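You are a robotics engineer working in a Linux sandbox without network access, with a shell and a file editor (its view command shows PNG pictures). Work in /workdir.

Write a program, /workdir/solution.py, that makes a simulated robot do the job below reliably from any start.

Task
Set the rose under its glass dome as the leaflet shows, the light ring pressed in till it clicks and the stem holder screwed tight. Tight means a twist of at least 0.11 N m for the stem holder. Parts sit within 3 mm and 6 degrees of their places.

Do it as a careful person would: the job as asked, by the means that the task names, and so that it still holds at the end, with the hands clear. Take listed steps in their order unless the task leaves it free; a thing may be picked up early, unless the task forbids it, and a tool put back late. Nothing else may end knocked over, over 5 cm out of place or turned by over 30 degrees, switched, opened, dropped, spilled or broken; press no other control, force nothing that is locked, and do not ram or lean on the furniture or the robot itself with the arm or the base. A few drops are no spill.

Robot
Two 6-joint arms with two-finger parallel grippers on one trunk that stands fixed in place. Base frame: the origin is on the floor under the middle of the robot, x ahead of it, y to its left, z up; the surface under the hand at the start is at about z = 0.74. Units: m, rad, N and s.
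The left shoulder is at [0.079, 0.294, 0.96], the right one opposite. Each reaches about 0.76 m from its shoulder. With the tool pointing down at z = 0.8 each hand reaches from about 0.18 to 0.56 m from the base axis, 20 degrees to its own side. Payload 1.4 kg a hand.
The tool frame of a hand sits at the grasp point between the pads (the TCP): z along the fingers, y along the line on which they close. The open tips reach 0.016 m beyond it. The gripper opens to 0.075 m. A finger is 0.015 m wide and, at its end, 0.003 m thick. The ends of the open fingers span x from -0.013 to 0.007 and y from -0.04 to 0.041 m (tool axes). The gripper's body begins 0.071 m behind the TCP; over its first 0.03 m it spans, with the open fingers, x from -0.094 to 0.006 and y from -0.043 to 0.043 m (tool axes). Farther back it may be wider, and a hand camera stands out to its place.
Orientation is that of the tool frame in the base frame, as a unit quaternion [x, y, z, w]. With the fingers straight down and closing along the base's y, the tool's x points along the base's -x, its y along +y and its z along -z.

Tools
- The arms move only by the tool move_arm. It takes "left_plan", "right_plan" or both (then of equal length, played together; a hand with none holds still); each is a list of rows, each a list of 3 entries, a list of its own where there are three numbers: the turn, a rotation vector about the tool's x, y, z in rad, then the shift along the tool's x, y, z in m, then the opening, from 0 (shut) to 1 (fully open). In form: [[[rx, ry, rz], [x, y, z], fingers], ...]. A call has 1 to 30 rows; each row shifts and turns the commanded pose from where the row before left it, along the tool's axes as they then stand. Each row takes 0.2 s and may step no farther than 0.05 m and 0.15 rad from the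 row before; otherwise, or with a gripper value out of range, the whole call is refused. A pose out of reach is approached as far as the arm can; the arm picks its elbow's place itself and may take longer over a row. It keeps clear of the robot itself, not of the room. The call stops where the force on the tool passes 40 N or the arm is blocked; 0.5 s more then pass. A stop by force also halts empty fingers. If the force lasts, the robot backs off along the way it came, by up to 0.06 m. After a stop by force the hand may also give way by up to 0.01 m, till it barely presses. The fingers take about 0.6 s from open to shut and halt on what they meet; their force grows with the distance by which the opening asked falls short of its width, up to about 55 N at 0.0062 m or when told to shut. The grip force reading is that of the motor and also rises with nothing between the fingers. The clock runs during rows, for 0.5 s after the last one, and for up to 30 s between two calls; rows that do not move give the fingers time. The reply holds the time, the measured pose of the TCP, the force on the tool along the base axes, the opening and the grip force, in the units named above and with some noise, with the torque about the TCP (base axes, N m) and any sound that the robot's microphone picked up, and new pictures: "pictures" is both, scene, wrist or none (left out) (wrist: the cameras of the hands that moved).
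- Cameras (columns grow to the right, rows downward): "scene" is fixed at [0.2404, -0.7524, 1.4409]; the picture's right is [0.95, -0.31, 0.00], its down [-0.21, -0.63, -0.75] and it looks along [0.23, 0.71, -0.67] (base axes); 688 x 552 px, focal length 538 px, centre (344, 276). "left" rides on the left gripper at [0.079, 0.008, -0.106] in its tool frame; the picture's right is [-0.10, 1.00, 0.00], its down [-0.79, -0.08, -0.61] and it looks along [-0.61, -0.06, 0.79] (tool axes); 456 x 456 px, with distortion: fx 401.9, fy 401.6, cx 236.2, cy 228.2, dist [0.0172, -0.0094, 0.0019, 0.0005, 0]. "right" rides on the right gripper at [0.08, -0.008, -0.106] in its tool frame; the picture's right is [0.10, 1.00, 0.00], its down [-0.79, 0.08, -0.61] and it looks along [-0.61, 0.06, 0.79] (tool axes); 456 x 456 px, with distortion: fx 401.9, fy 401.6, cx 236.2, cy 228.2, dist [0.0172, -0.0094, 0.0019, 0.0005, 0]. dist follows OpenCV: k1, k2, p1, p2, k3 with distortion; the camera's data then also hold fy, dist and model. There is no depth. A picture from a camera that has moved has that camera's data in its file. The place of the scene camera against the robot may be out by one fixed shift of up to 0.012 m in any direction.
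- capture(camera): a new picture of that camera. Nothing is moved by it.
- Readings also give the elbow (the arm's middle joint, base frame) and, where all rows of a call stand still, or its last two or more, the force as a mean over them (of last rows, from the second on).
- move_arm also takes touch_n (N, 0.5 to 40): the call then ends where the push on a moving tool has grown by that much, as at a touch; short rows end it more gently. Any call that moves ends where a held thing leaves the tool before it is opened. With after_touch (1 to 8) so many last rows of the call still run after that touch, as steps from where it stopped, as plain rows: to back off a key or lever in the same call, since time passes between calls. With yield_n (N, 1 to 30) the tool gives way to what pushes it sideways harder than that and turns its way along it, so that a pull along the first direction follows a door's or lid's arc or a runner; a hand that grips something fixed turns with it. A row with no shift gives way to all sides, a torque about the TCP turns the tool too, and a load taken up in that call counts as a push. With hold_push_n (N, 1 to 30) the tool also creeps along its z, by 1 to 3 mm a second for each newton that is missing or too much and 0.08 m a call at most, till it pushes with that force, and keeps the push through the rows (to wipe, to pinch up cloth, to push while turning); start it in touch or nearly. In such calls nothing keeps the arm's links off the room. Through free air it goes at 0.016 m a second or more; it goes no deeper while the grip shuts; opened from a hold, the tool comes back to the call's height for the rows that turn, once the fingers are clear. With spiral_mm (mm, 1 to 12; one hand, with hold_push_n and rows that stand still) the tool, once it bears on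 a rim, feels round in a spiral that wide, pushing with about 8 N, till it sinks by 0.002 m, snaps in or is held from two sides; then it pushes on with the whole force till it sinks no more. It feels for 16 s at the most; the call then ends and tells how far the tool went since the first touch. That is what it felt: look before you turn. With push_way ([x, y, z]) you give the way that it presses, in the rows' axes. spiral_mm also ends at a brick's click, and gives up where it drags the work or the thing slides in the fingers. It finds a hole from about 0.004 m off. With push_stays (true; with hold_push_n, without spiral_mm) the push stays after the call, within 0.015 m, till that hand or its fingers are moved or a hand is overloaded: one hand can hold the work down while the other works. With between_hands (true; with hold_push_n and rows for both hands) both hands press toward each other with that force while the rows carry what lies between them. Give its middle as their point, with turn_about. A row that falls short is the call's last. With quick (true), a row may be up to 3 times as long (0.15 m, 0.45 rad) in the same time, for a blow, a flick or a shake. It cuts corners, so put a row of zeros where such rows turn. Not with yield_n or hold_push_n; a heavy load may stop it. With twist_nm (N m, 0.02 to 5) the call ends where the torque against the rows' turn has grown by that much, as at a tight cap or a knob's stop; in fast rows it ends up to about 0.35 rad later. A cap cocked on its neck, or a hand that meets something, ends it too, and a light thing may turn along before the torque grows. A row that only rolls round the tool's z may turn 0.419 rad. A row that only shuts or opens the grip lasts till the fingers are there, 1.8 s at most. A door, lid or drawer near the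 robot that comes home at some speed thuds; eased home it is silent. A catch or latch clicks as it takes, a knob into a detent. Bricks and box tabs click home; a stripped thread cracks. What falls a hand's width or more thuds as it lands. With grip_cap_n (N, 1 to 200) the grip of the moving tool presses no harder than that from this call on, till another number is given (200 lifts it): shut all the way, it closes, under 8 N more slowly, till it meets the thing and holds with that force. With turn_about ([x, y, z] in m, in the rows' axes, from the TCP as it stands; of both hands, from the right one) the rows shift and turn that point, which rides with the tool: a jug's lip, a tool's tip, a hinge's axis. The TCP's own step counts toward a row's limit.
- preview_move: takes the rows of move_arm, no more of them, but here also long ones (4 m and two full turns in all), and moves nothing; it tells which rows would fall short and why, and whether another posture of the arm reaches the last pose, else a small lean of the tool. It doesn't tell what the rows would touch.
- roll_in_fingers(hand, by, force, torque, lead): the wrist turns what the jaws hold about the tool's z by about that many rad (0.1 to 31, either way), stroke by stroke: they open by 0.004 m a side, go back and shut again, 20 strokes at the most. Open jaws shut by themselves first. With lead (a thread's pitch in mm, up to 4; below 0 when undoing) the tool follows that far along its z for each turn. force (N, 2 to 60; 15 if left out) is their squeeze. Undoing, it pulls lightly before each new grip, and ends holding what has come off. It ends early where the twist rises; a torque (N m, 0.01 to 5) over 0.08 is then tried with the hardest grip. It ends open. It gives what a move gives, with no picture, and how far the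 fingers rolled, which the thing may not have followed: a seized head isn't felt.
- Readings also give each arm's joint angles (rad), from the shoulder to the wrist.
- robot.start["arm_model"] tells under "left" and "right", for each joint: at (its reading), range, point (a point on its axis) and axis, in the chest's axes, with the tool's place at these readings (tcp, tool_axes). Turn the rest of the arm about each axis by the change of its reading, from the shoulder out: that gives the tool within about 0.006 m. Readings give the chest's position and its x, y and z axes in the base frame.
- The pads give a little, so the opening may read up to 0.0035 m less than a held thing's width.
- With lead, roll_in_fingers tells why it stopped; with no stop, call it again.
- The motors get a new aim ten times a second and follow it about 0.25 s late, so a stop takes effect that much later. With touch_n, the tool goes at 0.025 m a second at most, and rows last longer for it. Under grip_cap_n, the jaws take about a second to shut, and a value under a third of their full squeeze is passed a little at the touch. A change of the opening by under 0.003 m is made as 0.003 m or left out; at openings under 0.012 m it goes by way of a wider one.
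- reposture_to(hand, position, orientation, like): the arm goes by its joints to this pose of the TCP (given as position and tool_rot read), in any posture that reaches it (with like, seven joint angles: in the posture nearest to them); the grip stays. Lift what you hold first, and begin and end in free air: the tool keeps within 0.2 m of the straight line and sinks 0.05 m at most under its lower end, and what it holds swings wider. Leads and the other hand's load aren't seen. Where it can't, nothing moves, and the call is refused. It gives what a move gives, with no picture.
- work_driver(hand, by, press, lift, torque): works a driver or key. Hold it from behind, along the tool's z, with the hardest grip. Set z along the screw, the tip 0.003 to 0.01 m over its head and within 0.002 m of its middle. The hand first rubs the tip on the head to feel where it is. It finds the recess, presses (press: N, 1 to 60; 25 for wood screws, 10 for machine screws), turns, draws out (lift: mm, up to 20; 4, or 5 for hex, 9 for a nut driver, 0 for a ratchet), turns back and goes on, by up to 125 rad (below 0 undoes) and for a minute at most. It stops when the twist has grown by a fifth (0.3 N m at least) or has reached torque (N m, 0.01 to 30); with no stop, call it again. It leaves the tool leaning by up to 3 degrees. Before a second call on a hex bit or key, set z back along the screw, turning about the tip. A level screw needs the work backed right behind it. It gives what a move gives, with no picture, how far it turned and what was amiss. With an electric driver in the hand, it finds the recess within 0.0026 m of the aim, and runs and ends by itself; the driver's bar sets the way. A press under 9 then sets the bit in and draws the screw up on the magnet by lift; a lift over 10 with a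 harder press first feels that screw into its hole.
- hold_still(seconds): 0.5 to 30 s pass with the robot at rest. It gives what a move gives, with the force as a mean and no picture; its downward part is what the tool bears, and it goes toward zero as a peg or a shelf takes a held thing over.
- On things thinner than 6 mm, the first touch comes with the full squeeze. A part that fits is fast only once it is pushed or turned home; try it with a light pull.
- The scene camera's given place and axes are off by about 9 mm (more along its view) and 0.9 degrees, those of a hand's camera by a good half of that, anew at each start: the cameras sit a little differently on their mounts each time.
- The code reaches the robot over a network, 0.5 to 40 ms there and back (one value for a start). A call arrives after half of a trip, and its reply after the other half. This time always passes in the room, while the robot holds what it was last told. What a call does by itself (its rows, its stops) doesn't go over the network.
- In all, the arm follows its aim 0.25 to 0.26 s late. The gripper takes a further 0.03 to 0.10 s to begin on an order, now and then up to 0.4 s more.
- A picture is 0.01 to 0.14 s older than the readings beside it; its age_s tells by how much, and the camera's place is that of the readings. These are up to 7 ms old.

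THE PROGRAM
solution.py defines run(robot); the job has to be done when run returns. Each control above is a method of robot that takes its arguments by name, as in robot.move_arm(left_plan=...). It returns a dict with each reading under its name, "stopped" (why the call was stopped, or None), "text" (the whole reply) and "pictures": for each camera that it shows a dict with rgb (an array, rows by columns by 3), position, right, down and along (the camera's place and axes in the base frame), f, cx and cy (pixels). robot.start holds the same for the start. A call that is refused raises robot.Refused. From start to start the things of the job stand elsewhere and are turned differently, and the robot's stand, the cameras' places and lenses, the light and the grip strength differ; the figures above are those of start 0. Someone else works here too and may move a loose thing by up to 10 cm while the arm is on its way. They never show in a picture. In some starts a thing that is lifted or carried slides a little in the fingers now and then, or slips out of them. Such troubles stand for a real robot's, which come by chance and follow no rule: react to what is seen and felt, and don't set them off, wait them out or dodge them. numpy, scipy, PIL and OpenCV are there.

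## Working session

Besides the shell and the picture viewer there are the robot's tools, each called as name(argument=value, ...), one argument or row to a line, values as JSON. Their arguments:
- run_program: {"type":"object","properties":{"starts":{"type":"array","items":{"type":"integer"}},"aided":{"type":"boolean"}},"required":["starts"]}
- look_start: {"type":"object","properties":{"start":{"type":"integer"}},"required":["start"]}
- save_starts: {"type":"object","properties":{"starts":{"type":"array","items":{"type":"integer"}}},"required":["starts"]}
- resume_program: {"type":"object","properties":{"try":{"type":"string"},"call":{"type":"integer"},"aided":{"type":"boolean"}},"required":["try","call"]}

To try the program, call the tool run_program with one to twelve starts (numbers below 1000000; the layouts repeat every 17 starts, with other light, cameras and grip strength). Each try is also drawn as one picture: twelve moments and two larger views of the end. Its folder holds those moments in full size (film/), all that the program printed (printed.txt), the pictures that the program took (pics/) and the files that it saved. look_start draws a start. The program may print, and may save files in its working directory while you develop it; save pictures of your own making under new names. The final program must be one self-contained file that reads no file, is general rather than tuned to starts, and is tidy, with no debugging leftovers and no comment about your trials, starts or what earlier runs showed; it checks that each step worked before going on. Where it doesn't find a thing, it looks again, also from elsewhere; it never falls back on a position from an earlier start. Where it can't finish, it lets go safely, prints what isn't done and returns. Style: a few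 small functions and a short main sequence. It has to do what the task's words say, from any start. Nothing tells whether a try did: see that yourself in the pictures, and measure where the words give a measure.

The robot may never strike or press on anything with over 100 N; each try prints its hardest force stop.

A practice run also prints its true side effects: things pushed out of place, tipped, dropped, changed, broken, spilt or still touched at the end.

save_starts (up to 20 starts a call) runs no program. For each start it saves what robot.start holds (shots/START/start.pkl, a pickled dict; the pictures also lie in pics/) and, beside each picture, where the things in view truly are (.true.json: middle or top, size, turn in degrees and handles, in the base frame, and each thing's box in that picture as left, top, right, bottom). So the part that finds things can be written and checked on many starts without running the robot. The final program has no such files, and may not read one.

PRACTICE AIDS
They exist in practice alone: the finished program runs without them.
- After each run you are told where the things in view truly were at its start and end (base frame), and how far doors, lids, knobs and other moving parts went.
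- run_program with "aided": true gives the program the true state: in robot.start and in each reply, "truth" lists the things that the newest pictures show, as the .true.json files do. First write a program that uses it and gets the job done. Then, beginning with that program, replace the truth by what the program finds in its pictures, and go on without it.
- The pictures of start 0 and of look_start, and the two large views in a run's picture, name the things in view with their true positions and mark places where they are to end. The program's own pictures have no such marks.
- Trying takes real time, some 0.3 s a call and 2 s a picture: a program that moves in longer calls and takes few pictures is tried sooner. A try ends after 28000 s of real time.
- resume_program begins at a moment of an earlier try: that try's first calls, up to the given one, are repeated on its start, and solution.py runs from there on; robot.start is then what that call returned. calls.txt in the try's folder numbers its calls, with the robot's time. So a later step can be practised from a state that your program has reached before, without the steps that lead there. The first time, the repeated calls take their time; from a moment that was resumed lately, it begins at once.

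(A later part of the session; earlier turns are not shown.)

```bash
cd /workdir; cat src/i_work.py; cat src/g_bench.py
```

```text
# ---------------------------------------------------------------- handling the parts

def measure(views, thing, guess, spread, extra=(), behind=(), reaches=(14, 10, 6, 4, 3, 3)):
    """Fit a thing near a guess; the spread is along and about the base's axes. Soft things give in a grip."""
    frame, shaped, give = at(*apply(guess, thing.corners.mean(0))), guess, 0
    if thing.name in SOFT and isinstance(thing.carrier, Hand):
        squeeze = thing.grip.pose @ np.diag([0, 1, 0, 0]) @ inv(thing.grip.pose)
        shaped = guess @ (np.eye(4) + min(thing.carrier.width / thing.grip.width - 1, 0) * squeeze)
        give = 0.05 * inv(frame) @ guess @ squeeze @ inv(guess) @ frame
    pieces = thing.in_sight(thing.seated) + list(extra)
    shape = [(material, apply(inv(frame) @ shaped, corners)) for material, corners in pieces]
    fit = Fit(views, shape, frame, spread, reaches, behind, give)
    fit.pose, fit.drawn = fit.pose @ inv(frame) @ guess, fit.drawn @ inv(frame) @ shaped
    return fit


def check_hold(hand, seen=True):
    """Make sure that the fingers are as far apart as what they hold is wide."""
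    thing = hand.load
    narrowest = 0.68 * thing.grip.width if thing.name in SOFT else max(thing.grip.width - 0.003, 0.001)
    if not (seen and narrowest < hand.width < thing.grip.width + 0.003):
        thing.forget()
        hand.load = None
        raise Trouble(f"the {thing.name} is not in the fingers")


def best_fit(fits):
    return max(fits, key=lambda fit: fit.count * fit.share)


def swung(thing, most):
    """The poses of a held thing if it has swung about the pads, by up to so many degrees."""
    return thing.carrier.pose @ ry(radians(np.arange(-most, most + 1, 10))) @ thing.offset


def review_hold(hand, swing=0):
    """See how a thing lies in the fingers now."""
    check_hold(hand)
    thing, view = hand.load, hand.look()
    spread, reaches = (2, 2, 2, 2, 2, 8 if thing.name in SOFT else 1.5), (30, 20, 14, 10, 6, 4, 3, 3)
    fit = best_fit(measure([view], thing, guess, spread, reaches=reaches) for guess in swung(thing, swing))
    note(thing.name + " in hand", view, fit, thing.pose)
    if fit.count > 25 and fit.share > 0.4:
        thing.offset = inv(hand.pose) @ fit.pose
    check_hold(hand, fit.count > 15 or not HANDLING[thing.name].gap)


def locate(bench, hand, thing, guess):
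    """Make sure of where a thing lies, with the camera of the hand that is over it."""
    if thing.carrier:
        turned = inv(thing.pose) @ guess
        sight_part(bench, thing, hand)
        return thing.pose @ turned
    view = hand.look()
    stand = [(material, apply(inv(guess) @ thing.place.spot, corners)) for material, corners in thing.place.rest.stand]
    fit = measure([view], thing, guess, (5, 5, 2, 0.3, 0.3, 5), stand)
    note(thing.name, view, fit, guess)
    if fit.share < 0.5 or fit.count < 25 or norm((fit.pose - guess) @ np.r_[thing.corners.mean(0), 1]) > 0.012:
        thing.forget()
        bench.study(view)
        raise Trouble(f"the {thing.name} is not where it was seen")
    return fit.pose


def pick(bench, thing, hand, grip, source):
    """Come over a thing, make sure of where it is, and lift it."""
    handling = HANDLING[thing.name]
    rise = handling.lift if thing.carrier else 0.03
    sunk = handling.entry + 0.003 if thing.seated else 0
    thing.tries[hand, grip] += 1
    bench.park(hand.other)
    hand.open(grip.opening)
    hover = at(z=0.035) @ source @ grip.pose
    bench.travel(hand, hand.solve(hover)[0])
    hand.settle(hover, 0.002)
    source = locate(bench, hand, thing, source)
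    hand.slide(at(z=0.02) @ source @ grip.pose)
    if hand.lower(source @ grip.pose) > 0.009:
        raise Trouble(f"the fingers do not get down to the {thing.name}")
    if handling.gap and not thing.carrier:
        hand.pinch(handling.gap)
    else:
        hand.shut(handling.force)
    offset = inv(hand.pose) @ source
    thing.offset = at(y=-(offset @ grip.pose)[1, 3]) @ offset
    thing.carrier, thing.grip, thing.places, thing.lost, hand.load = hand, grip, [], False, thing
    note_grip(hand)
    check_hold(hand)
    hand.draw_out(sunk)
    hand.rise(rise - sunk)
    (review_hold if handling.gap else check_hold)(hand)


def set_down(bench, thing, landing):
    """Put what a hand holds on the table."""
    hand, fallen = thing.carrier, thing.name in HEAVY and lean(thing.pose) > 0.5
    bench.park(hand.other)
    bench.travel(hand, hand.solve(at(z=0.025) @ landing @ inv(thing.offset))[0])
    review_hold(hand, 40 * fallen)
    hand.slide(at(z=0.012) @ landing @ inv(thing.offset))
    hand.lower(at(z=-0.001) @ landing @ inv(thing.offset), 12 if thing.name in HEAVY else 5)
    rest = min((rest for rest in thing.rests if not rest.stand), key=lambda rest: abs(lean(rest.pose) - lean(landing)))
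    facing = heading(thing.pose[:3, 2] if lean(rest.pose) > 1 else thing.pose[:3, 0])
    spot = at(*apply(thing.pose, inv(rest.pose)[:3, 3])[:2], TABLE) @ rz(facing)
    hand.open(thing.grip.opening)
    thing.last_seen, thing.carrier, hand.load = thing.pose, None, None
    hand.rise(0.035)
    thing.places = [Place(spot, rest, SURE + 5)]
    bench.study(hand.look())


def put_aside(bench, thing):
    """Put what a hand holds down wherever that is easy."""
    spots, _, merit = stopovers(bench, thing)
    marks = ease(thing.carrier, thing, spots, thing.grip, bench.obstacles(thing)) * merit[:, None]
    if not marks.any():
        raise Trouble(f"no room to put down the {thing.name}")
    k, turned = np.unravel_index(marks.argmax(), marks.shape)
    set_down(bench, thing, spots[k] @ HANDLING[thing.name].turns[turned])


def draw_nearer(bench, thing):
    """Set the shut fingertips, held flat, on a thing that no grip reaches, and slide it towards the arm."""
    hand = min(bench.hands, key=lambda hand: norm(shoulder(hand.side) - thing.pose[:3, 3]))
    body, obstacles = thing.solids()[0], bench.obstacles(thing)
    inward = heading(shoulder(hand.side) - body.mean(0))
    top = at(*body[:, :2].mean(0), body[:, 2].max())
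    tools = top @ pointing(inward + np.pi, 1.06) @ rz([-1.5, 1.5]) @ at(-0.002, 0, -0.013)
    q, room = hand.solve(tools)
    ease_of_reach = np.minimum(room, 10 * gaps(hand, q, 0, obstacles)[1])
    if ease_of_reach.max() < 0.02:
        raise Trouble(f"the {thing.name} is out of reach")
    ways = np.array([(np.cos(a), np.sin(a), 0) for a in inward + radians([0, -15, 15, -30, 30, -45, 45])])
    swept = apply(thing.pose, thing.corners[::5]) + ways[:, None, None] * [[[0.025]], [[0.05]], [[0.075]]]
    way = ways[np.minimum(obstacles.distance(swept).min((1, 2)), 0.012).argmax()]
    touch = tools[ease_of_reach.argmax()]
    bench.park(hand.other)
    hand.open(0)
    bench.travel(hand, hand.solve(at(z=0.03) @ touch)[0])
    hand.settle(at(z=0.03) @ touch, 0.002)
    touch = at(*(locate(bench, hand, thing, thing.pose) - thing.pose)[:3, 3]) @ touch
    hand.lower(at(z=-0.008) @ touch, 2.5)
    start = hand.pose
    for k in range(15):
        hand.advance(at(*0.005 * k * way) @ start, at(*0.005 * (k + 1) * way) @ start)
    hand.rise(0.035)
    thing.forget()
    thing.last_seen = at(*0.07 * way) @ thing.pose


def make_reachable(bench, thing):
    """Move the part that keeps the hands from a thing, or else the thing itself."""
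    loose = [other for other in bench.known(thing)
             if other.name in ORDER[:-1] and not other.carrier and access(bench, other) > 0.02]
    blocker = max(loose, key=lambda other: access(bench, thing, other), default=None)
    if not blocker or access(bench, thing, blocker) < 0.03:
        return draw_nearer(bench, thing)
    spots, merit = free_spots(bench, blocker, 5)
    for other, distance in ((thing, 0.25), (bench.plinth, 0.22)):
        merit *= np.minimum(norm(spots[:, :3, 3] - other.pose[:3, 3], axis=1) / distance, 1) ** 3
    best = np.argsort(norm(spots[:, :3, 3] - blocker.pose[:3, 3], axis=1) - merit)[:15]
    goals = spots[best] @ pose(blocker.place.spot[:3, :3], (0, 0, 0)) @ blocker.place.rest.pose
    set_down(bench, blocker, bring(bench, blocker, goals))


def bring(bench, thing, goals):
    """Get a thing into a hand that can take it to one of some poses; gives that pose."""
    for _ in range(10):
        bench.find(thing)
        if thing.carrier not in bench.hands and access(bench, thing) < 0.02:
            log("unreachable", thing.name)
            make_reachable(bench, thing)
            continue
        hand, grip, source, landing, final = plan(bench, thing, goals)
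        log("plan", thing.name, hand.name, HANDLING[thing.name].grips.index(grip), np.degrees(np.pi - lean(grip.pose)).round(), landing[:2, 3], final)
        if not hand.load:
            pick(bench, thing, hand, grip, source)
        elif final:
            return landing
        else:
            set_down(bench, thing, landing)
    raise Trouble(f"the {thing.name} could not be brought near")
# ---------------------------------------------------------------- looking and moving about

PARKED = np.array([0.6, -0.3, 0.4, -0.1, 0, 0])

# Tool poses of the first look round: outward turn of the arm, reach, height, tilt and roll.
STATIONS = [(15, 0.25, 0.98, 5, 0), (15, 0.37, 0.98, 15, -35), (0, 0.44, 0.98, 15, -35), (-15, 0.44, 0.98, 15, -35),
            (0, 0.44, 0.98, 15, 35), (0, 0.37, 0.98, 5, 35), (-15, 0.25, 0.98, 15, 70), (-15, 0.25, 0.98, 5, 105),
            (-30, 0.37, 0.95, 15, 35), (-60, 0.25, 0.98, 15, 70), (0, 0.37, 0.98, 5, -105), (30, 0.25, 0.95, 5, -105)]


def station(hand, outward, reach, height, tilt, roll):
    return hand.solve(at(*shoulder(hand.side)[:2], height) @ rz(radians(outward) * hand.side) @ at(reach)
                      @ pointing(radians(roll) * hand.side, radians(tilt)))[0]


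def parked(hand):
    return PARKED * (hand.side, 1, 1, 1, 1, 1)


def is_parked(hand):
    return np.abs(hand.q - parked(hand)).max() < 0.1


def postures_facing(hand, target, distances):
    """Joint readings at which a hand's camera has a point in sight, ahead of the fingers."""
    tilts, sides = radians(np.arange(-20, 51, 10)), radians([-20, 0, 20])
    yaw, tilt, side, distance = combinations(around(15), tilts, sides, distances)
    facing = pointing(yaw, tilt) @ rx(side) @ CAMERA[hand.name]
    facing[:, :3, 3] = target
    q, room = hand.solve(facing @ at(0, 0.17 * distance, -distance) @ inv(CAMERA[hand.name]))
    return q[room > 0.08], distance[room > 0.08]


def gaps(hand, q, width, obstacles, leeway=0.0):
    """The free space round the fingers, and round the rest of an arm, at some joint readings."""
    centres, radii = hand.balls(q, width)
    free, height = obstacles.distance(centres), centres[..., 2] - TABLE
    free[..., :20] += 0.003 + leeway
    height[..., :4] += 0.005
    gap = np.minimum(free, height) - radii
    return gap[..., :20].min(-1), gap[..., 20:].min(-1)


def gap_to_arm(hand, points, radii=0):
    """The free space between an arm as it stands and each of some sets of points or balls."""
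    centres, own = hand.balls(hand.q, hand.width)
    return ((cdist(points.reshape(-1, 3), centres) - own).min(1).reshape(points.shape[:-1]) - radii).min(-1)


def least_gap(hand, q, obstacles):
    """The free space round an arm at some joint readings, with a margin to the other arm."""
    return np.minimum(np.minimum(*gaps(hand, q, hand.width, obstacles)),
                      gap_to_arm(hand.other, *hand.balls(q, hand.width)) - 0.045)


def detours(hand, q):
    """Some joint readings, and others near them at which the hand is raised, drawn back or folded in."""
    up, back = combinations((0.03, 0.07, 0.12, 0.16), (0, 0.07, 0.14))
    raised, room = hand.solve(at(-back * np.cos(q[0]), -back * np.sin(q[0]), up) @ hand.frames(q)[6])
    folded = np.clip(q + np.outer((0.3, 0.7), (0, -1, 0.5, 0, 0, 0)), LOWEST + 0.1, HIGHEST - 0.1)
    return np.vstack([q, raised[room > 0.03], folded, np.r_[q[0], PARKED[1:]], np.r_[q[0], -0.3, -0.1, -0.1, 0, 0]])


def carries_upright(hand):
    return bool(hand.load) and hand.load.name in HEAVY and lean(hand.load.pose) < 0.5


def passage(hand, start, end, count):
    """Joint readings from one posture to another that keep a heavy load upright, and whether the arm can't do so."""
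    q = np.linspace(*np.broadcast_arrays(start, end), count)
    if not carries_upright(hand):
        return q, 0
    tools = hand.frames(q)[6]
    upright = rz(heading((tools @ hand.load.offset)[..., :3, 0])) @ inv(hand.load.offset)
    upright[..., :3, 3] = tools[..., :3, 3]
    q, room = hand.solve(upright)
    return q, (room < 0.02).any(0)


def passage_cost(hand, start, end, count, obstacles):
    """What speaks against a passage (its length, tight spots, a load held high), and its least free space."""
    q, barred = passage(hand, start, end, count)
    gap, strain = least_gap(hand, q, obstacles) - barred, 0
    if hand.load:
        T = hand.frames(q)[6] @ hand.load.offset
        points = apply(T, hand.load.corners[::len(hand.load.corners) // 100 + 1])
        gap = np.minimum(gap, np.minimum(obstacles.distance(points), points[..., 2] - TABLE).min(-1))
        strain = (T[..., 2, 3] - TABLE).mean(0) * 6
    danger = np.maximum(1 - gap / 0.035, 0) ** 3 + 3 * (gap < 0.004)
    length = norm((end - start) * (1, 1, 1, 0.6, 0.5, 0.3), axis=-1)
    return length + 4 * danger.max(0) + 8 * danger.mean(0) + strain, gap.min(0)


def calibrate_hand(hand, views, plinth):
    """Calibrate a hand on the plinth, from some views and from more that it takes high above the table."""
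    for view in views[1::3]:
        sight_fingers(view)
    calibrate([hand], [])
    for view in views:
        view.place()
        track(view, plinth, [], 20)
    for _ in range(3):
        q, distance = postures_facing(hand, plinth.pose[:3, 3], np.arange(0.25, 0.5, 0.03))
        centres, radii = hand.balls(q, STROKE)
        high = ((centres[..., 2] - radii).min(1) > 0.925) & (norm(centres[..., :2], axis=-1).max(1) < 0.66)
        high &= (centres[:, :36, 0].min(1) > 0.17) & (q[:, 2] < 0.7)
        q, distance = q[high], distance[high] + RANDOM.uniform(0, 0.02, high.sum())
        chosen, weighted = [distance.argmin()], q * (2, 1, 1, 1.5, 1.5, 1)
        for _ in range(5):
            chosen.append((cdist(weighted, weighted[chosen]).min(1) - 6 * distance).argmax())
        views += [hand.look_from(posture) for posture in sorted(q[chosen], key=lambda posture: posture[5])]
        sighted = [view for view in views[-6:] if track(view, plinth, [], 20)]
        if len(sighted) >= 4:
            calibrate([hand], [plinth.place])
            misses = [hand.camera(s.q) @ s.seen[:, 3] - plinth.pose[:, 3] for s in plinth.place.sightings]
            if np.percentile(norm(misses, axis=1), 70) < 0.005:
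                plinth.last_seen, plinth.places = plinth.pose, []
                return
            plinth.place.sightings, hand.trim[:9] = [], 0
    plinth.places = []
    raise Trouble(f"the {hand.name} camera did not get a steady sight of the plinth")


class Bench:
    """Both hands, and all that is known about the table."""

    def __init__(self, robot):
        left, right = self.hands = Hand(robot, "left"), Hand(robot, "right")
        left.other, right.other = right, left
        self.things = make_things()
        self.plinth, self.top, self.clutter = self.things["plinth"], np.zeros(CELLS), np.zeros(CELLS, np.float32)

    def survey(self, plinth):
        """Look over the table with each hand, calibrate both and map what stands there."""
        views = []
        for hand in self.hands:
            hand.other.follow([parked(hand.other)])
            own = [hand.look_from(station(hand, *where)) for where in STATIONS]
            calibrate_hand(hand, own, plinth)
            views += own
        for view in views:
            view.place()
        self.top = table_top(views)
        for view in views:
            self.study(view)
        calibrate(self.hands, [thing.place for thing in self.known()])
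        for view in views:
            view.place()
        self.clutter = clutter_heights(views, self.solids(), self.top)

    def known(self, *without):
        return [thing for thing in self.things.values() if thing.known and thing not in without]

    def solids(self, *without):
        """All known things that no hand holds, and their stands."""
        return ([solid for thing in self.known(*without) if thing.carrier not in self.hands for solid in thing.solids()]
                + [solid for thing in self.things.values() for solid in thing.stand_solids()])

    def obstacles(self, *without):
        return Obstacles(self.clutter, self.solids(*without))

    def study(self, view):
        """Bring the places of all loose things up to date; the plate stands with its face to the front."""
        for thing in self.things.values():
            if not thing.carrier:
                track(view, thing, self.known(thing))
        plate = self.things["plate"]
        for place in plate.places:
            unsure = place.rest.stand or plate.lost and lean(place.rest.pose) < 1
            if unsure and place.spot[:2, 1] @ backwards(self.top) < 0:
                place.spot = place.spot @ rz(np.pi)
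        view.solids = self.solids()

    def travel(self, hand, goal):
        """Take an arm to some joint readings, rising and drawing back as far as things in the way ask for."""
        if joint_room(goal) < -0.02:
            raise Trouble(f"out of the {hand.name} arm's reach")
        obstacles, first, last = self.obstacles(), detours(hand, hand.q), detours(hand, goal)
        out, down = passage_cost(hand, hand.q, first, 8, obstacles)[0], passage_cost(hand, last, goal, 8, obstacles)[0]
        over, gap = passage_cost(hand, first[:, None], last, 30, obstacles)
        i, j = np.unravel_index((0.4 * out[:, None] + over + 0.4 * down).argmin(), over.shape)
        if gap[i, j] <= 0:
            raise Trouble(f"no free way for the {hand.name} arm")
        corners = [hand.q] + [first[i]] * int(i > 0) + [last[j]] + [goal] * int(j > 0)
        between = 10 if carries_upright(hand) else 0
        legs = [passage(hand, a, b, 2 + int(between * np.abs(b - a).sum()))[0][1:] for a, b in pairwise(corners)]
        for leg in legs:
            hand.follow(leg, 0.02 if hand.load else 0.035)

    def park(self, hand):
        if not is_parked(hand):
            self.travel(hand, parked(hand))
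        if not hand.load and hand.opening < 1:
            hand.open(STROKE)

    def viewpoint(self, hand, target, distance, shun=(), elevation=0.8):
        """Joint readings with a free sight of a point, from another side than the cameras at `shun`."""
        obstacles, (q, far) = self.obstacles(), postures_facing(hand, target, distance + np.arange(0, 0.2, 0.035))
        cameras = hand.camera(q)
        way = (cameras[:, :3, 3] - target) / norm(cameras[:, :3, 3] - target, axis=1, keepdims=True)
        sight = target + way[:, None] * np.linspace(0.05, distance, 12)[:, None]
        clear = np.minimum(gap_to_arm(hand.other, sight), 0.025) + np.minimum(obstacles.distance(sight).min(1), 0.01)
        awkward = 0.1 * np.abs(q[:, 4:]).sum(1) + 0.7 * np.abs(cameras[:, 2, 0])
        score = 60 * clear - 4 * far - np.abs(np.arcsin(way[:, 2]) - elevation) - awkward
        for eye in shun:
            score -= 2.5 * (way @ (eye - target) / norm(eye - target)) ** 4
        free = (least_gap(hand, q, obstacles) > 0.03) & (gap_to_arm(hand.other, *hand.balls(q, hand.width)) > 0.085)
        if not free.any():
            raise Trouble(f"no viewpoint for the {hand.name} camera")
        return q[free][score[free].argmax()]

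    def look_at(self, hand, target, distance=0.24, **wishes):
        self.travel(hand, self.viewpoint(hand, target, distance, **wishes))
        return hand.look()

    def find(self, thing):
        """Search the table for a thing, from changing sides, beginning where it was last seen."""
        spots = GROUND[25::50, 25::50][self.top[25::50, 25::50] > 0]
        spots = spots[cdist(spots, [shoulder(1)[:2], shoulder(-1)[:2]]).min(1) < 0.72]
        last, eyes = thing.last_seen[:2, 3], []
        for k, spot in enumerate([last] * 3 + sorted(spots, key=lambda spot: norm(spot - last))[:14]):
            if k > 4 and thing.places and thing.place.belief > 3 * SURE:
                thing.places = [thing.place]
            if thing.known:
                return
            thing.lost = thing.lost or thing.grip is not None
            spot = thing.place.spot[:2, 3] if thing.places and k % 3 else spot
            hand = self.hands[int(spot[1] < 0.15 * (-1) ** k)]
            with suppress(Trouble):
                self.park(hand.other)
                view = self.look_at(hand, np.r_[spot, TABLE + 0.7 * thing.height], 0.27, shun=eyes[-3:], elevation=1.0)
                eyes.append(view.pose[:3, 3])
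                self.study(view)
        if not thing.known:
            raise Trouble(f"the {thing.name} is nowhere to be seen")

    def confirm(self, thing):
        """Look whether a loose thing still stands where it was seen, and find it if not."""
        if thing.known and not thing.carrier:
            hand = self.hands[int(thing.pose[1, 3] < 0)]
            with suppress(Trouble):
                self.park(hand.other)
                view = self.look_at(hand, thing.place.spot[:3, 3] + (0, 0, 0.7 * thing.height), 0.27)
                thing.place.belief = SURE
                self.study(view)
        self.find(thing)
```

```bash
cd /workdir; cat src/c_hand.py; sed -n 95,233p src/d_shapes.py
```

```text
# ---------------------------------------------------------------- hands

STROKE = 0.075
CAMERA = {"left": nudge([0.0794, 0.0078, -0.1071, -0.4968, -0.5476, 1.6017]),
          "right": nudge([0.0798, -0.0078, -0.1061, -0.5338, -0.4839, 1.4167])}
FINGERTIP = np.array([[7, 0, 16], [7, 2.7, 16], [-3.9, 0, 16], [-16.4, 0, 2.1], [-30.3, 0, -19.3],
                      [7, 7.4, -10.1], [7, 0, -30]]) / 1000
FINGER = np.vstack([FINGERTIP, np.array([[-70, 0, -66], [7, 0, -66], [7, 20, -42], [7, 25, -66]]) / 1000])
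BALL = lathe((0, -1), (0.71, -0.71), (1, 0), (0.71, 0.71), (0, 1), n=8) * 1000

# Balls (x, y, z, radius) that cover a finger, the rest of the hand, and the arm in the frames of its joints.
FINGER_BALLS = np.array([[4, 1.5, 13, 3], [-2, 1.5, 12, 3], [3, 3, 0, 4], [-13, 3, 0, 4], [2, 4, -15, 5],
                         [-26, 4, -18, 5], [-1, 8, -35, 9], [-44, 6, -37, 7], [-2, 16, -55, 9],
                         [-65, 8, -52, 9]]) / 1000
HAND_BALLS = np.array([[x, y, -82, 18] for x in (-80, -44, -8) for y in (-29, 0, 29)]
                      + [[-44, 0, z, 33] for z in (-115, -150, -180)]
                      + [[20, 0, -120, 10], [50, 0, -120, 10], [87, -6, -116, 19], [87, 6, -116, 19]]) / 1000
ARM_BALLS = {2: np.array([[x, 0, 60 * min(1, x / 80), 40] for x in (0, 60, 120, 180, 245)]) / 1000,
             1: np.array([[0, 0, 200, 55]]) / 1000}


def both_fingers(points, width):
    left = points + np.eye(points.shape[1])[1] * width / 2
    return left, left * (1, -1, 1, 1)[:points.shape[1]]


class Hand:
    """One arm. `trim` holds its joint offsets, the shift of its base and that of its camera."""

    def __init__(self, robot, name):
        self.robot, self.name, self.side = robot, name, 1 if name == "left" else -1
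        self.trim, self.finger_sights, self.heard = np.zeros(15), [], []
        self.opening, self.other, self.load = 1.0, None, None
        self.tones = [tone(robot.start["pictures"][name]["rgb"])]
        self.note(robot.start)
        self.aim = self.first = self.q

    def note(self, reply):
        self.reply = reply
        rotation = Rotation.from_quat(reply[self.name + "_tool_rot"]).as_matrix()
        self.q = joints_for(self.side, pose(rotation, reply[self.name + "_position"]))
        self.width = reply[self.name + "_gripper_width"]
        self.force = np.array(reply[self.name + "_contact_force"])
        self.heard += [reply["heard"]] if reply.get("heard") else []

    def frames(self, q, trim=None):
        """Where the joints and the tool truly are at the readings q."""
        trim = self.trim if trim is None else trim
        return at(*trim[6:9]) @ links(self.side, q + trim[:6] + sag(self.side, q))

    def camera(self, q, trim=None):
        trim = self.trim if trim is None else trim
        return self.frames(q, trim)[6] @ CAMERA[self.name] @ nudge(trim[9:])

    @property
    def pose(self):
        return self.frames(self.q)[6]

    def solve(self, T):
        """The readings at which the tool truly is at T, and how much room the joints then have."""
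        true = joints_for(self.side, at(*-self.trim[6:9]) @ T)
        q = true - self.trim[:6]
        q = q - sag(self.side, q)
        return q, np.minimum(joint_room(true), joint_room(q))

    def balls(self, q, width):
        """Centres and radii of balls that cover the arm; the four at the fingertips come first."""
        hand = np.vstack([np.stack(both_fingers(FINGER_BALLS, width), 1).reshape(-1, 4), HAND_BALLS])
        frames = self.frames(q)
        groups = {6: hand, **ARM_BALLS}
        return (np.concatenate([apply(frames[joint], balls[:, :3]) for joint, balls in groups.items()], -2),
                np.concatenate([balls[:, 3] for balls in groups.values()]))

    def rows_to(self, q, pace):
        """Rows that take the aim straight through joint space to q."""
        q = np.clip(q, LOWEST, HIGHEST)
        count = int(np.ceil(max(np.abs(q - self.aim).sum() / 0.14, 1)))
        while True:
            poses = links(self.side, np.linspace(self.aim, q, count + 1))[6]
            steps = inv(poses[:-1]) @ poses[1:]
            if norm(steps[:, :3, 3], axis=1).max() <= pace:
                self.aim = q
                return [[step[3:].tolist(), step[:3].tolist(), self.opening] for step in map(step_of, steps)]
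            count += 1

    def play(self, rows, rest=2, **options):
        """Run some rows and then some that stand still, and make sure that the arm has followed them."""
        rows = rows + [[[0, 0, 0], [0, 0, 0], self.opening]] * rest
        for first in range(0, len(rows), 30):
            self.note(self.robot.move_arm(**{self.name + "_plan": rows[first:first + 30]}, **options))
            self.other.note(self.reply)
            behind = norm((self.frames(self.aim)[6] - self.pose)[:3, 3]) if first + 30 >= len(rows) else 0
            if self.reply["stopped"] or "out of reach" in self.reply["text"] or behind > 0.035:
                self.aim = self.q.copy()
                raise Trouble(self.reply["stopped"] or f"the {self.name} arm fell short")

    def follow(self, path, pace=0.035, rest=2):
        """Run through a list of joint readings."""
        self.play([row for q in path for row in self.rows_to(q, pace)], rest)

    def line(self, start, end):
        """Joint readings along the straight way between two poses."""
        step = step_of(inv(start) @ end)
        count = int(max(norm(step[:3]) / 0.015, norm(step[3:]) / 0.1)) + 1
        path, room = self.solve(np.array([start @ nudge(step * (k + 1) / count) for k in range(count)]))
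        if room.min() < 0:
            raise Trouble(f"out of the {self.name} arm's reach")
        return path

    def miss(self, T):
        """The way that is left to the tool pose T: for the foot of what the hand holds, or else for the tool."""
        return apply(T - self.pose, self.load.offset[:3, 3] if self.load else np.zeros(3))

    def settle(self, T, within=0.001):
        """Work off what friction in the joints leaves of the way to T."""
        goal = self.line(T, T)[0]
        for k in range(12):
            if k < 4 and norm(step_of(inv(self.pose) @ T)[3:]) > 0.012:
                self.follow([self.aim + 0.8 * (goal - self.q)], rest=0)
            elif norm(self.miss(T)) > within:
                self.shift(0.6 * self.miss(T))

    def slide(self, T, pace=0.02, within=0.001):
        """Go straight to T."""
        self.follow(self.line(self.pose, T), pace)
        self.settle(T, within)

    def rise(self, height):
        """Go straight up, so far or as far as the arm can."""
        heights = np.linspace(0, height, 9)
        barred = self.solve(at(z=heights) @ self.pose)[1] < 0.01
        self.slide(at(z=heights[np.argmax(np.r_[barred[1:], True])]) @ self.pose, within=0.003)

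    def draw_out(self, height):
        """Go up in small steps that the readings steer, so that what the hand holds does not bind in its seat."""
        T = at(z=height) @ self.pose
        for _ in range(25):
            if self.miss(T)[2] > 0.001:
                self.shift(np.r_[0.45 * self.miss(T)[:2], 0.002])

    def advance(self, start, end, **options):
        """Move the aim by the short way from one pose to another."""
        here, there = self.solve(np.array([start, end]))[0]
        self.play(self.rows_to(self.aim + there - here, 0.02), 0, **options)

    def shift(self, way):
        self.advance(self.pose, at(*way) @ self.pose)

    def lower(self, T, push=7.0, guided=0.0):
        """Go down to T in small steps until the tool is there, pushes with so many newtons or bends the wrist.

        The readings steer it, but for the last stretch, on which a seat guides it. Gives the height that is left.
        """
        free, forces = self.pose, [self.force[2]] * 2
        for _ in range(90):
            aside, height = self.miss(T)[:2], -self.miss(T)[2]
            bent = norm(step_of(self.pose @ inv(free))[3:5])
            felt = np.array(forces[-2:]) - np.median(forces[:6])
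            if height < 0.0005 or felt.min() > push or felt[1] > 2 * push or bent > 0.022:
                break
            steered = height > guided
            step = np.clip(min(abs(height - guided), height) / 4, 0.001, 0.003 if steered else 0.002)
            if steered and norm(aside) > 0.0009 + (height - guided) / 5:
                step = 0.0003
            self.shift(np.r_[0.45 * steered * aside, -step])
            forces.append(self.force[2])
            if height + self.miss(T)[2] > max(0.7 * step, 0.001):
                free = self.pose
            trace(self, T, step)
        return height

    def open(self, width):
        self.opening = float(np.clip(width / STROKE, 0, 1))
        self.play([], 4)

    def shut(self, force):
        self.opening = 0.0
        self.play([], 8, grip_cap_n=force)

    def pinch(self, width):
        """Hold a soft thing without squashing it: close to a width, anew until the fingers come to rest at it."""
        asked = width - 0.0003
        for _ in range(12):
            self.opening = asked / STROKE
            for _ in range(2):
                with suppress(Trouble):  # the thing gives way at the touch, which reads as losing it
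                    self.play([], 4, grip_cap_n=200)
            if abs(self.width - width) < 0.0006:
                return
            asked -= 0.25 * (self.width - width)
            self.open(width + 0.008)
        raise Trouble("the fingers do not come to rest at the width asked")

    def look(self):
        picture = self.robot.capture(camera=self.name)["pictures"][self.name]
        self.tones = (self.tones + [tone(picture["rgb"])])[:15]
        return View(self, picture)

    def look_from(self, q):
        self.follow([q])
        return self.look()


        Thing("plinth", [("marble", lathe((68, 4), (68, 26), (66.8, 27.3), n=72)),
                         ("groove", lathe((46.65, 26.8), n=72)),
                         ("brass", block((-23.3, 23.3), (-60.4, -51.7), (27.3, 35.7))),
                         ("brass", lathe((2.6, 30), (2.6, 52.5), (1.6, 53.5), n=16))], Rest(upright, 360), mark=2),
        Thing("dome", [("brass", lathe((10.6, 151.9), (10.6, 162.4), (6.9, 165))),
                       ("brass", lathe((10.5, 137.4), (10.5, 141.4))), ("brass", lathe((4.6, 141), (4.6, 152), n=16)),
                       ("glass", lathe((47.85, 0), *cap, n=48))],
              Rest(upright, 0), Rest(at(z=0.04785) @ over @ at(z=-0.152), 360, 0)),
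        Thing("ring", [("black", lathe((29.1, 0), (29.1, 11.8), n=48))], Rest(upright, 0)),
        Thing("moss", [("green", lathe((18.9, 0), (18.9, 20.1), (15.2, 24)))],
              Rest(upright, 0), Rest(at(z=0.0189) @ over @ at(z=-0.012), 360, 0.5)),
        Thing("sprig", [("green", lathe((10.5, 0), (10.5, 14.8)))]
              + [("green", leaf(x, y)) for x in (1, -1) for y in (1, -1)], Rest(upright, 180)),
        Thing("rose", [("red", lathe(*bloom, n=24)), ("green", lathe((1, 0), (2.5, 3), (3, 36), n=16)),
                       ("green", lathe((3, 36), (7, 44), (10, 49), n=16))],
              Rest(at(z=0.021) @ over @ at(z=-0.065), 360), Rest(at(z=0.0205) @ ry(radians(73)) @ at(z=-0.065), 360, 0),
              Rest(at(z=0.085) @ over @ over, 0, 0), mark=1),
        Thing("holder", [("brass", lathe((12.9, 0), (12.9, 10.7))), ("brass", lathe((6.8, 10.7), (6.8, 33.9)))],
              Rest(at(z=0.0118) @ ry(radians(104.5)) @ at(z=-0.014), 360), Rest(upright, 0)),
        Thing("plate", [("brass", np.vstack([block((-half, half), (-1.5, 1.5), (z,)) for half, z in plate]))],
              Rest(at(z=0.012), 180, 1, [("oak", block((-35, 35), (-25, 25), (0, 20)))]),
              Rest(upright, 180, 0.9), Rest(at(z=0.0015) @ over @ rz(-np.pi / 2) @ at(z=-0.0135), 360, 0.3)),
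        Thing("rose block", [("hole", lathe((4, 30), n=12)), ("oak", block((-30, 30), (-30, 30), (0, 30)))],
              Rest(upright, 90))]
    return {thing.name: thing for thing in things}


def flat_tops(thing, others):
    """The solids that a thing may have fallen on: its stand, the plinth and the block."""
    tops = [solid for other in [thing, *others] for solid in other.stand_solids()]
    return tops + [other.solids()[other.name != "plinth"] for other in others if other.name in ("plinth", "rose block")]


def floor_at(point, tops):
    """The height of what lies under a point: one of some tops, or the table."""
    return max([TABLE] + [top[:, 2].max() for top in tops if cv2.pointPolygonTest(
        cv2.convexHull(top[:, :2].astype(np.float32)), point[:2].tolist(), False) > 0])


def blobs(view, shape, floor):
    """Points on a floor at which a patch of a shape's colour has about the right size."""
    material = shape[0][0]
    corners = np.vstack([corners for kind, corners in shape if kind == material])
    mask = cv2.morphologyEx(view.shows(material), cv2.MORPH_CLOSE, disc(2)) * view.clear
    _, _, stats, centres = cv2.connectedComponentsWithStats(mask)
    for area, uv in zip(stats[1:, 4], centres[1:]):
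        point = np.r_[view.on_level(uv, floor + corners[:, 2].mean())[:2], floor]
        if area > 10 and norm(point - view.pose[:3, 3]) < 0.6 and norm(point[:2]) < 0.9:
            outlines = view.project(apply(at(*point) @ rz(around(45)[:4]), corners)).astype(np.float32)
            areas = [cv2.contourArea(cv2.convexHull(points)) for points in outlines]
            if 0.2 * min(areas) < area < 1.7 * max(areas):
                yield point


def coloured(view, T, material, corners, inset=0.2):
    """How much of the inside of a piece shows its colour; what is out of sight counts for less than half."""
    inner = corners[::len(corners) // 20 + 1] * (1 - inset) + corners.mean(0) * inset
    uv = view.project(apply(T, inner))
    return np.where(view.sees(uv), sample(view.shows(material), uv), 0.4).mean(-1)


def rough_spot(view, thing, rest, point):
    """The spot near a point at which the inside of a thing best falls on its colours; in doubt, as it faced before."""
    shifts = np.linspace(-0.25, 0.25, 5) * thing.radius
    x, y, yaw = combinations(shifts, shifts, radians(np.arange(0, max(rest.period, 1), 10)))
    spots = at(*point) @ at(x, y) @ rz(yaw)
    score = sum(coloured(view, spots, *piece) for piece in thing.lying(rest) if piece[0] not in ("groove", "glass"))
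    return spots[(score - np.hypot(x, y) + 0.02 * np.cos(yaw - heading(thing.pose[:3, 0]))).argmax()]


def candidates(view, thing, others):
    """Places at which a view has the colour of a thing; one that was lost may have fallen over or on something."""
    tops = flat_tops(thing, others) if thing.lost else []
    loose = [other for other in others if not other.carrier]
    for rest in (rest for rest in thing.rests if rest.merit == 1 or thing.lost):
        for floor in {TABLE, *(top[:, 2].max() for top in tops if not rest.stand)}:
            for point in blobs(view, thing.lying(rest), floor):
                taken = any(norm(other.pose[:3, 3] - point) < 0.8 * other.radius for other in loose)
                if floor > TABLE and floor == floor_at(point, tops) or floor == TABLE and not taken:
                    yield rest, point


def fit_lying(view, thing, others, spot, rest, slack):
    """Fit a thing that rests near a spot, behind or under other things; slack is how far off the camera may be (mm)."""
    near = norm(spot[:2, 3] - view.pose[:2, 3])
    hiding = [solid for other in others if other.name != "dome" for solid in other.solids()
              if (norm(solid[:, :2].mean(0) - view.pose[:2, 3]) < near or other.carrier is thing)
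              and solid[:, 2].max() > spot[2, 3] + 0.001]
    spread = (10 + slack, 10 + slack, slack, slack / 4, slack / 4, 12 if rest.period else 0.01)
    return Fit([view], thing.lying(rest), spot, spread, (14, 10, 6, 4, 3), hiding)


def confirms(fit):
    return fit.share > 0.55 and fit.count > 20 and fit.whole > 0.3


def fit_places(view, thing, others, slack):
    """The fit in a view of each place at which a thing may be, old or new."""
    fits = {place: fit_lying(view, thing, others, place.spot, place.rest, slack) for place in thing.places}
    for rest, point in candidates(view, thing, others):
        if not thing.lost and any(confirms(fit) and fit.share > 0.9 and norm(fit.pose[:3, 3] - point) < thing.radius
                                  for fit in fits.values()):
            continue
        spot = rough_spot(view, thing, rest, point)
        for yaw in (0, np.pi) if rest.merit < 1 and rest.period == 360 else (0,):
            fit = fit_lying(view, thing, others, spot @ rz(yaw), rest, slack)
            new = Place(level(fit.pose, point[2]), rest)
            same = [place for place in fits if place.rest is rest and alike(place, new.spot, slack)]
            if confirms(fit) and (not same or fit.count > fits[same[0]].count):
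                fits[same[0] if same else new] = fit
    return fits


def track(view, thing, others, slack=2.0):
    """Weigh a thing's possible places by a view; tells whether it confirms the likeliest."""
    fits = fit_places(view, thing, others, slack)
    for place, fit in fits.items():
        rivals = [rival for rival in fits.values() if norm(rival.pose[:2, 3] - fit.pose[:2, 3]) < thing.radius]
        if confirms(fit) and all(fit.count * fit.share > 0.97 * rival.count * rival.share for rival in rivals):
            plain = not thing.mark or coloured(view, fit.pose, *thing.lying(place.rest)[thing.mark], 0.4) > 0.58
            place.belief = max(place.belief, min(place.belief + fit.count * fit.share ** 3, 300 if plain else SURE))
            place.sightings.append(Sighting(view, fit, thing.radius))
            if plain or place.belief <= SURE:
                place.spot = level(fit.pose, place.spot[2, 3])
        elif fit.whole > 0.6:
            place.belief *= 0.25 if fit.share < 0.4 else 0.7
    ranked = sorted((place for place in fits if place.belief > 3), key=lambda place: -place.belief)
    thing.places = [place for k, place in enumerate(ranked)
                    if not any(better.rest is place.rest and alike(better, place.spot, 0) for better in ranked[:k])]
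    if thing.known:
        thing.last_seen, thing.home = thing.pose, thing.place if thing.place.rest.stand else thing.home
    return bool(thing.places) and confirms(fits[thing.place])


def alike(place, spot, slack):
    """Whether a spot is the same as a place, but for the error of the camera."""
    period = radians(place.rest.period or 1)
    turned = (heading(spot[:3, 0]) - heading(place.spot[:3, 0]) + period / 2) % period - period / 2
    return norm(spot[:3, 3] - place.spot[:3, 3]) < 0.014 + slack * 0.002 and abs(turned) < 0.3
```

View /workdir/tmp/a.png

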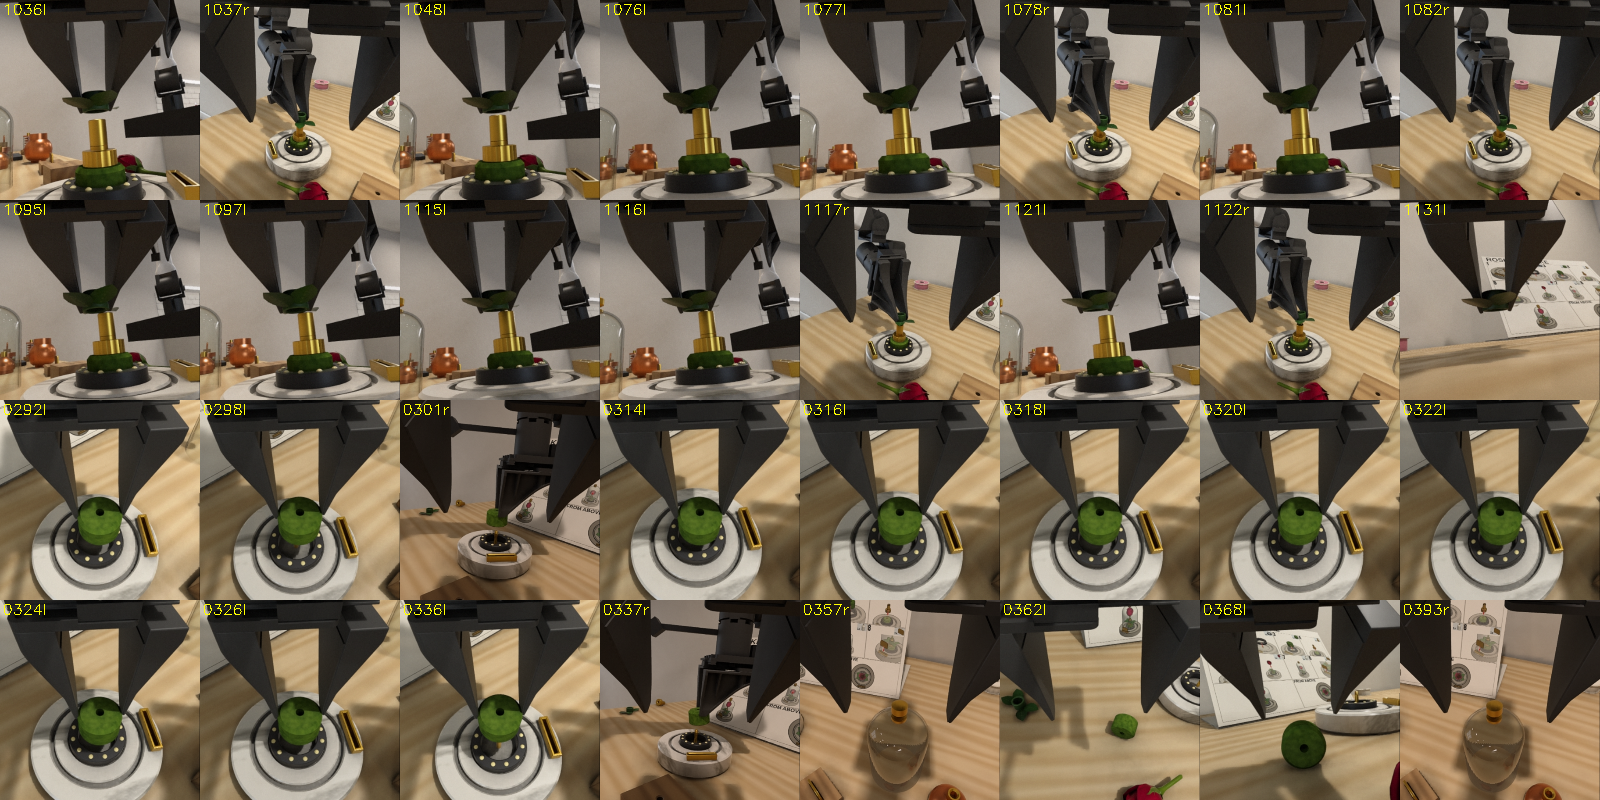

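```bash
cd /workdir; ls -d runs/071* tries/071* 2>/dev/null | head; cat r; cat s; ls | head -50
```

```text
runs/071_start106
runs/071_start107
runs/071_start110
runs/071_start539
runs/071_start561
runs/071_start573
runs/071_start590
runs/071_start592
runs/071_start595
#!/bin/sh
# usage: ./r RUN_startS from to [width] -> compact log lines between two call numbers
sed 's/array//g; s/np.float64//g; s/[][(),'"'"']//g; s/\. / /g; s/; the commanded.*//' /workdir/runs/$1/log.txt | tr -s ' ' | awk -v a=$2 -v b=$3 '$1>=a && $1<=b && !/^[0-9]+ [0-9]+s !! move_arm stopped/ {$2=""; print}' | cut -c1-${4:-130}
#!/bin/sh
# usage: ./s run  -> overview of all starts
for d in /workdir/runs/$1*; do echo "== $(basename $d)"; grep -a "AGAIN\|FORCED\|FUTILE\|TROUBLE\|END\|Error\|!!\|File " $d/log.txt | grep -av "'snap'\|!! move_arm stopped" | sed 's/array//g; s/np.float64//g; s/[][(),'"'"']//g; s/T://g; s/; the commanded.*//; s/stopped in row [0-9]* //' | tr -s ' ' | cut -c1-${2:-210} | awk '{k=$0; sub(/^[0-9]+ [0-9]+s /,"",k); if(k!=p)print; p=k}'; done
__pycache__
build.sh
dev
kin0.py
l
pics
r
runs
s
shots
solution.py
src
start0
strip.py
sub.py
t
tmp
tools.py
```

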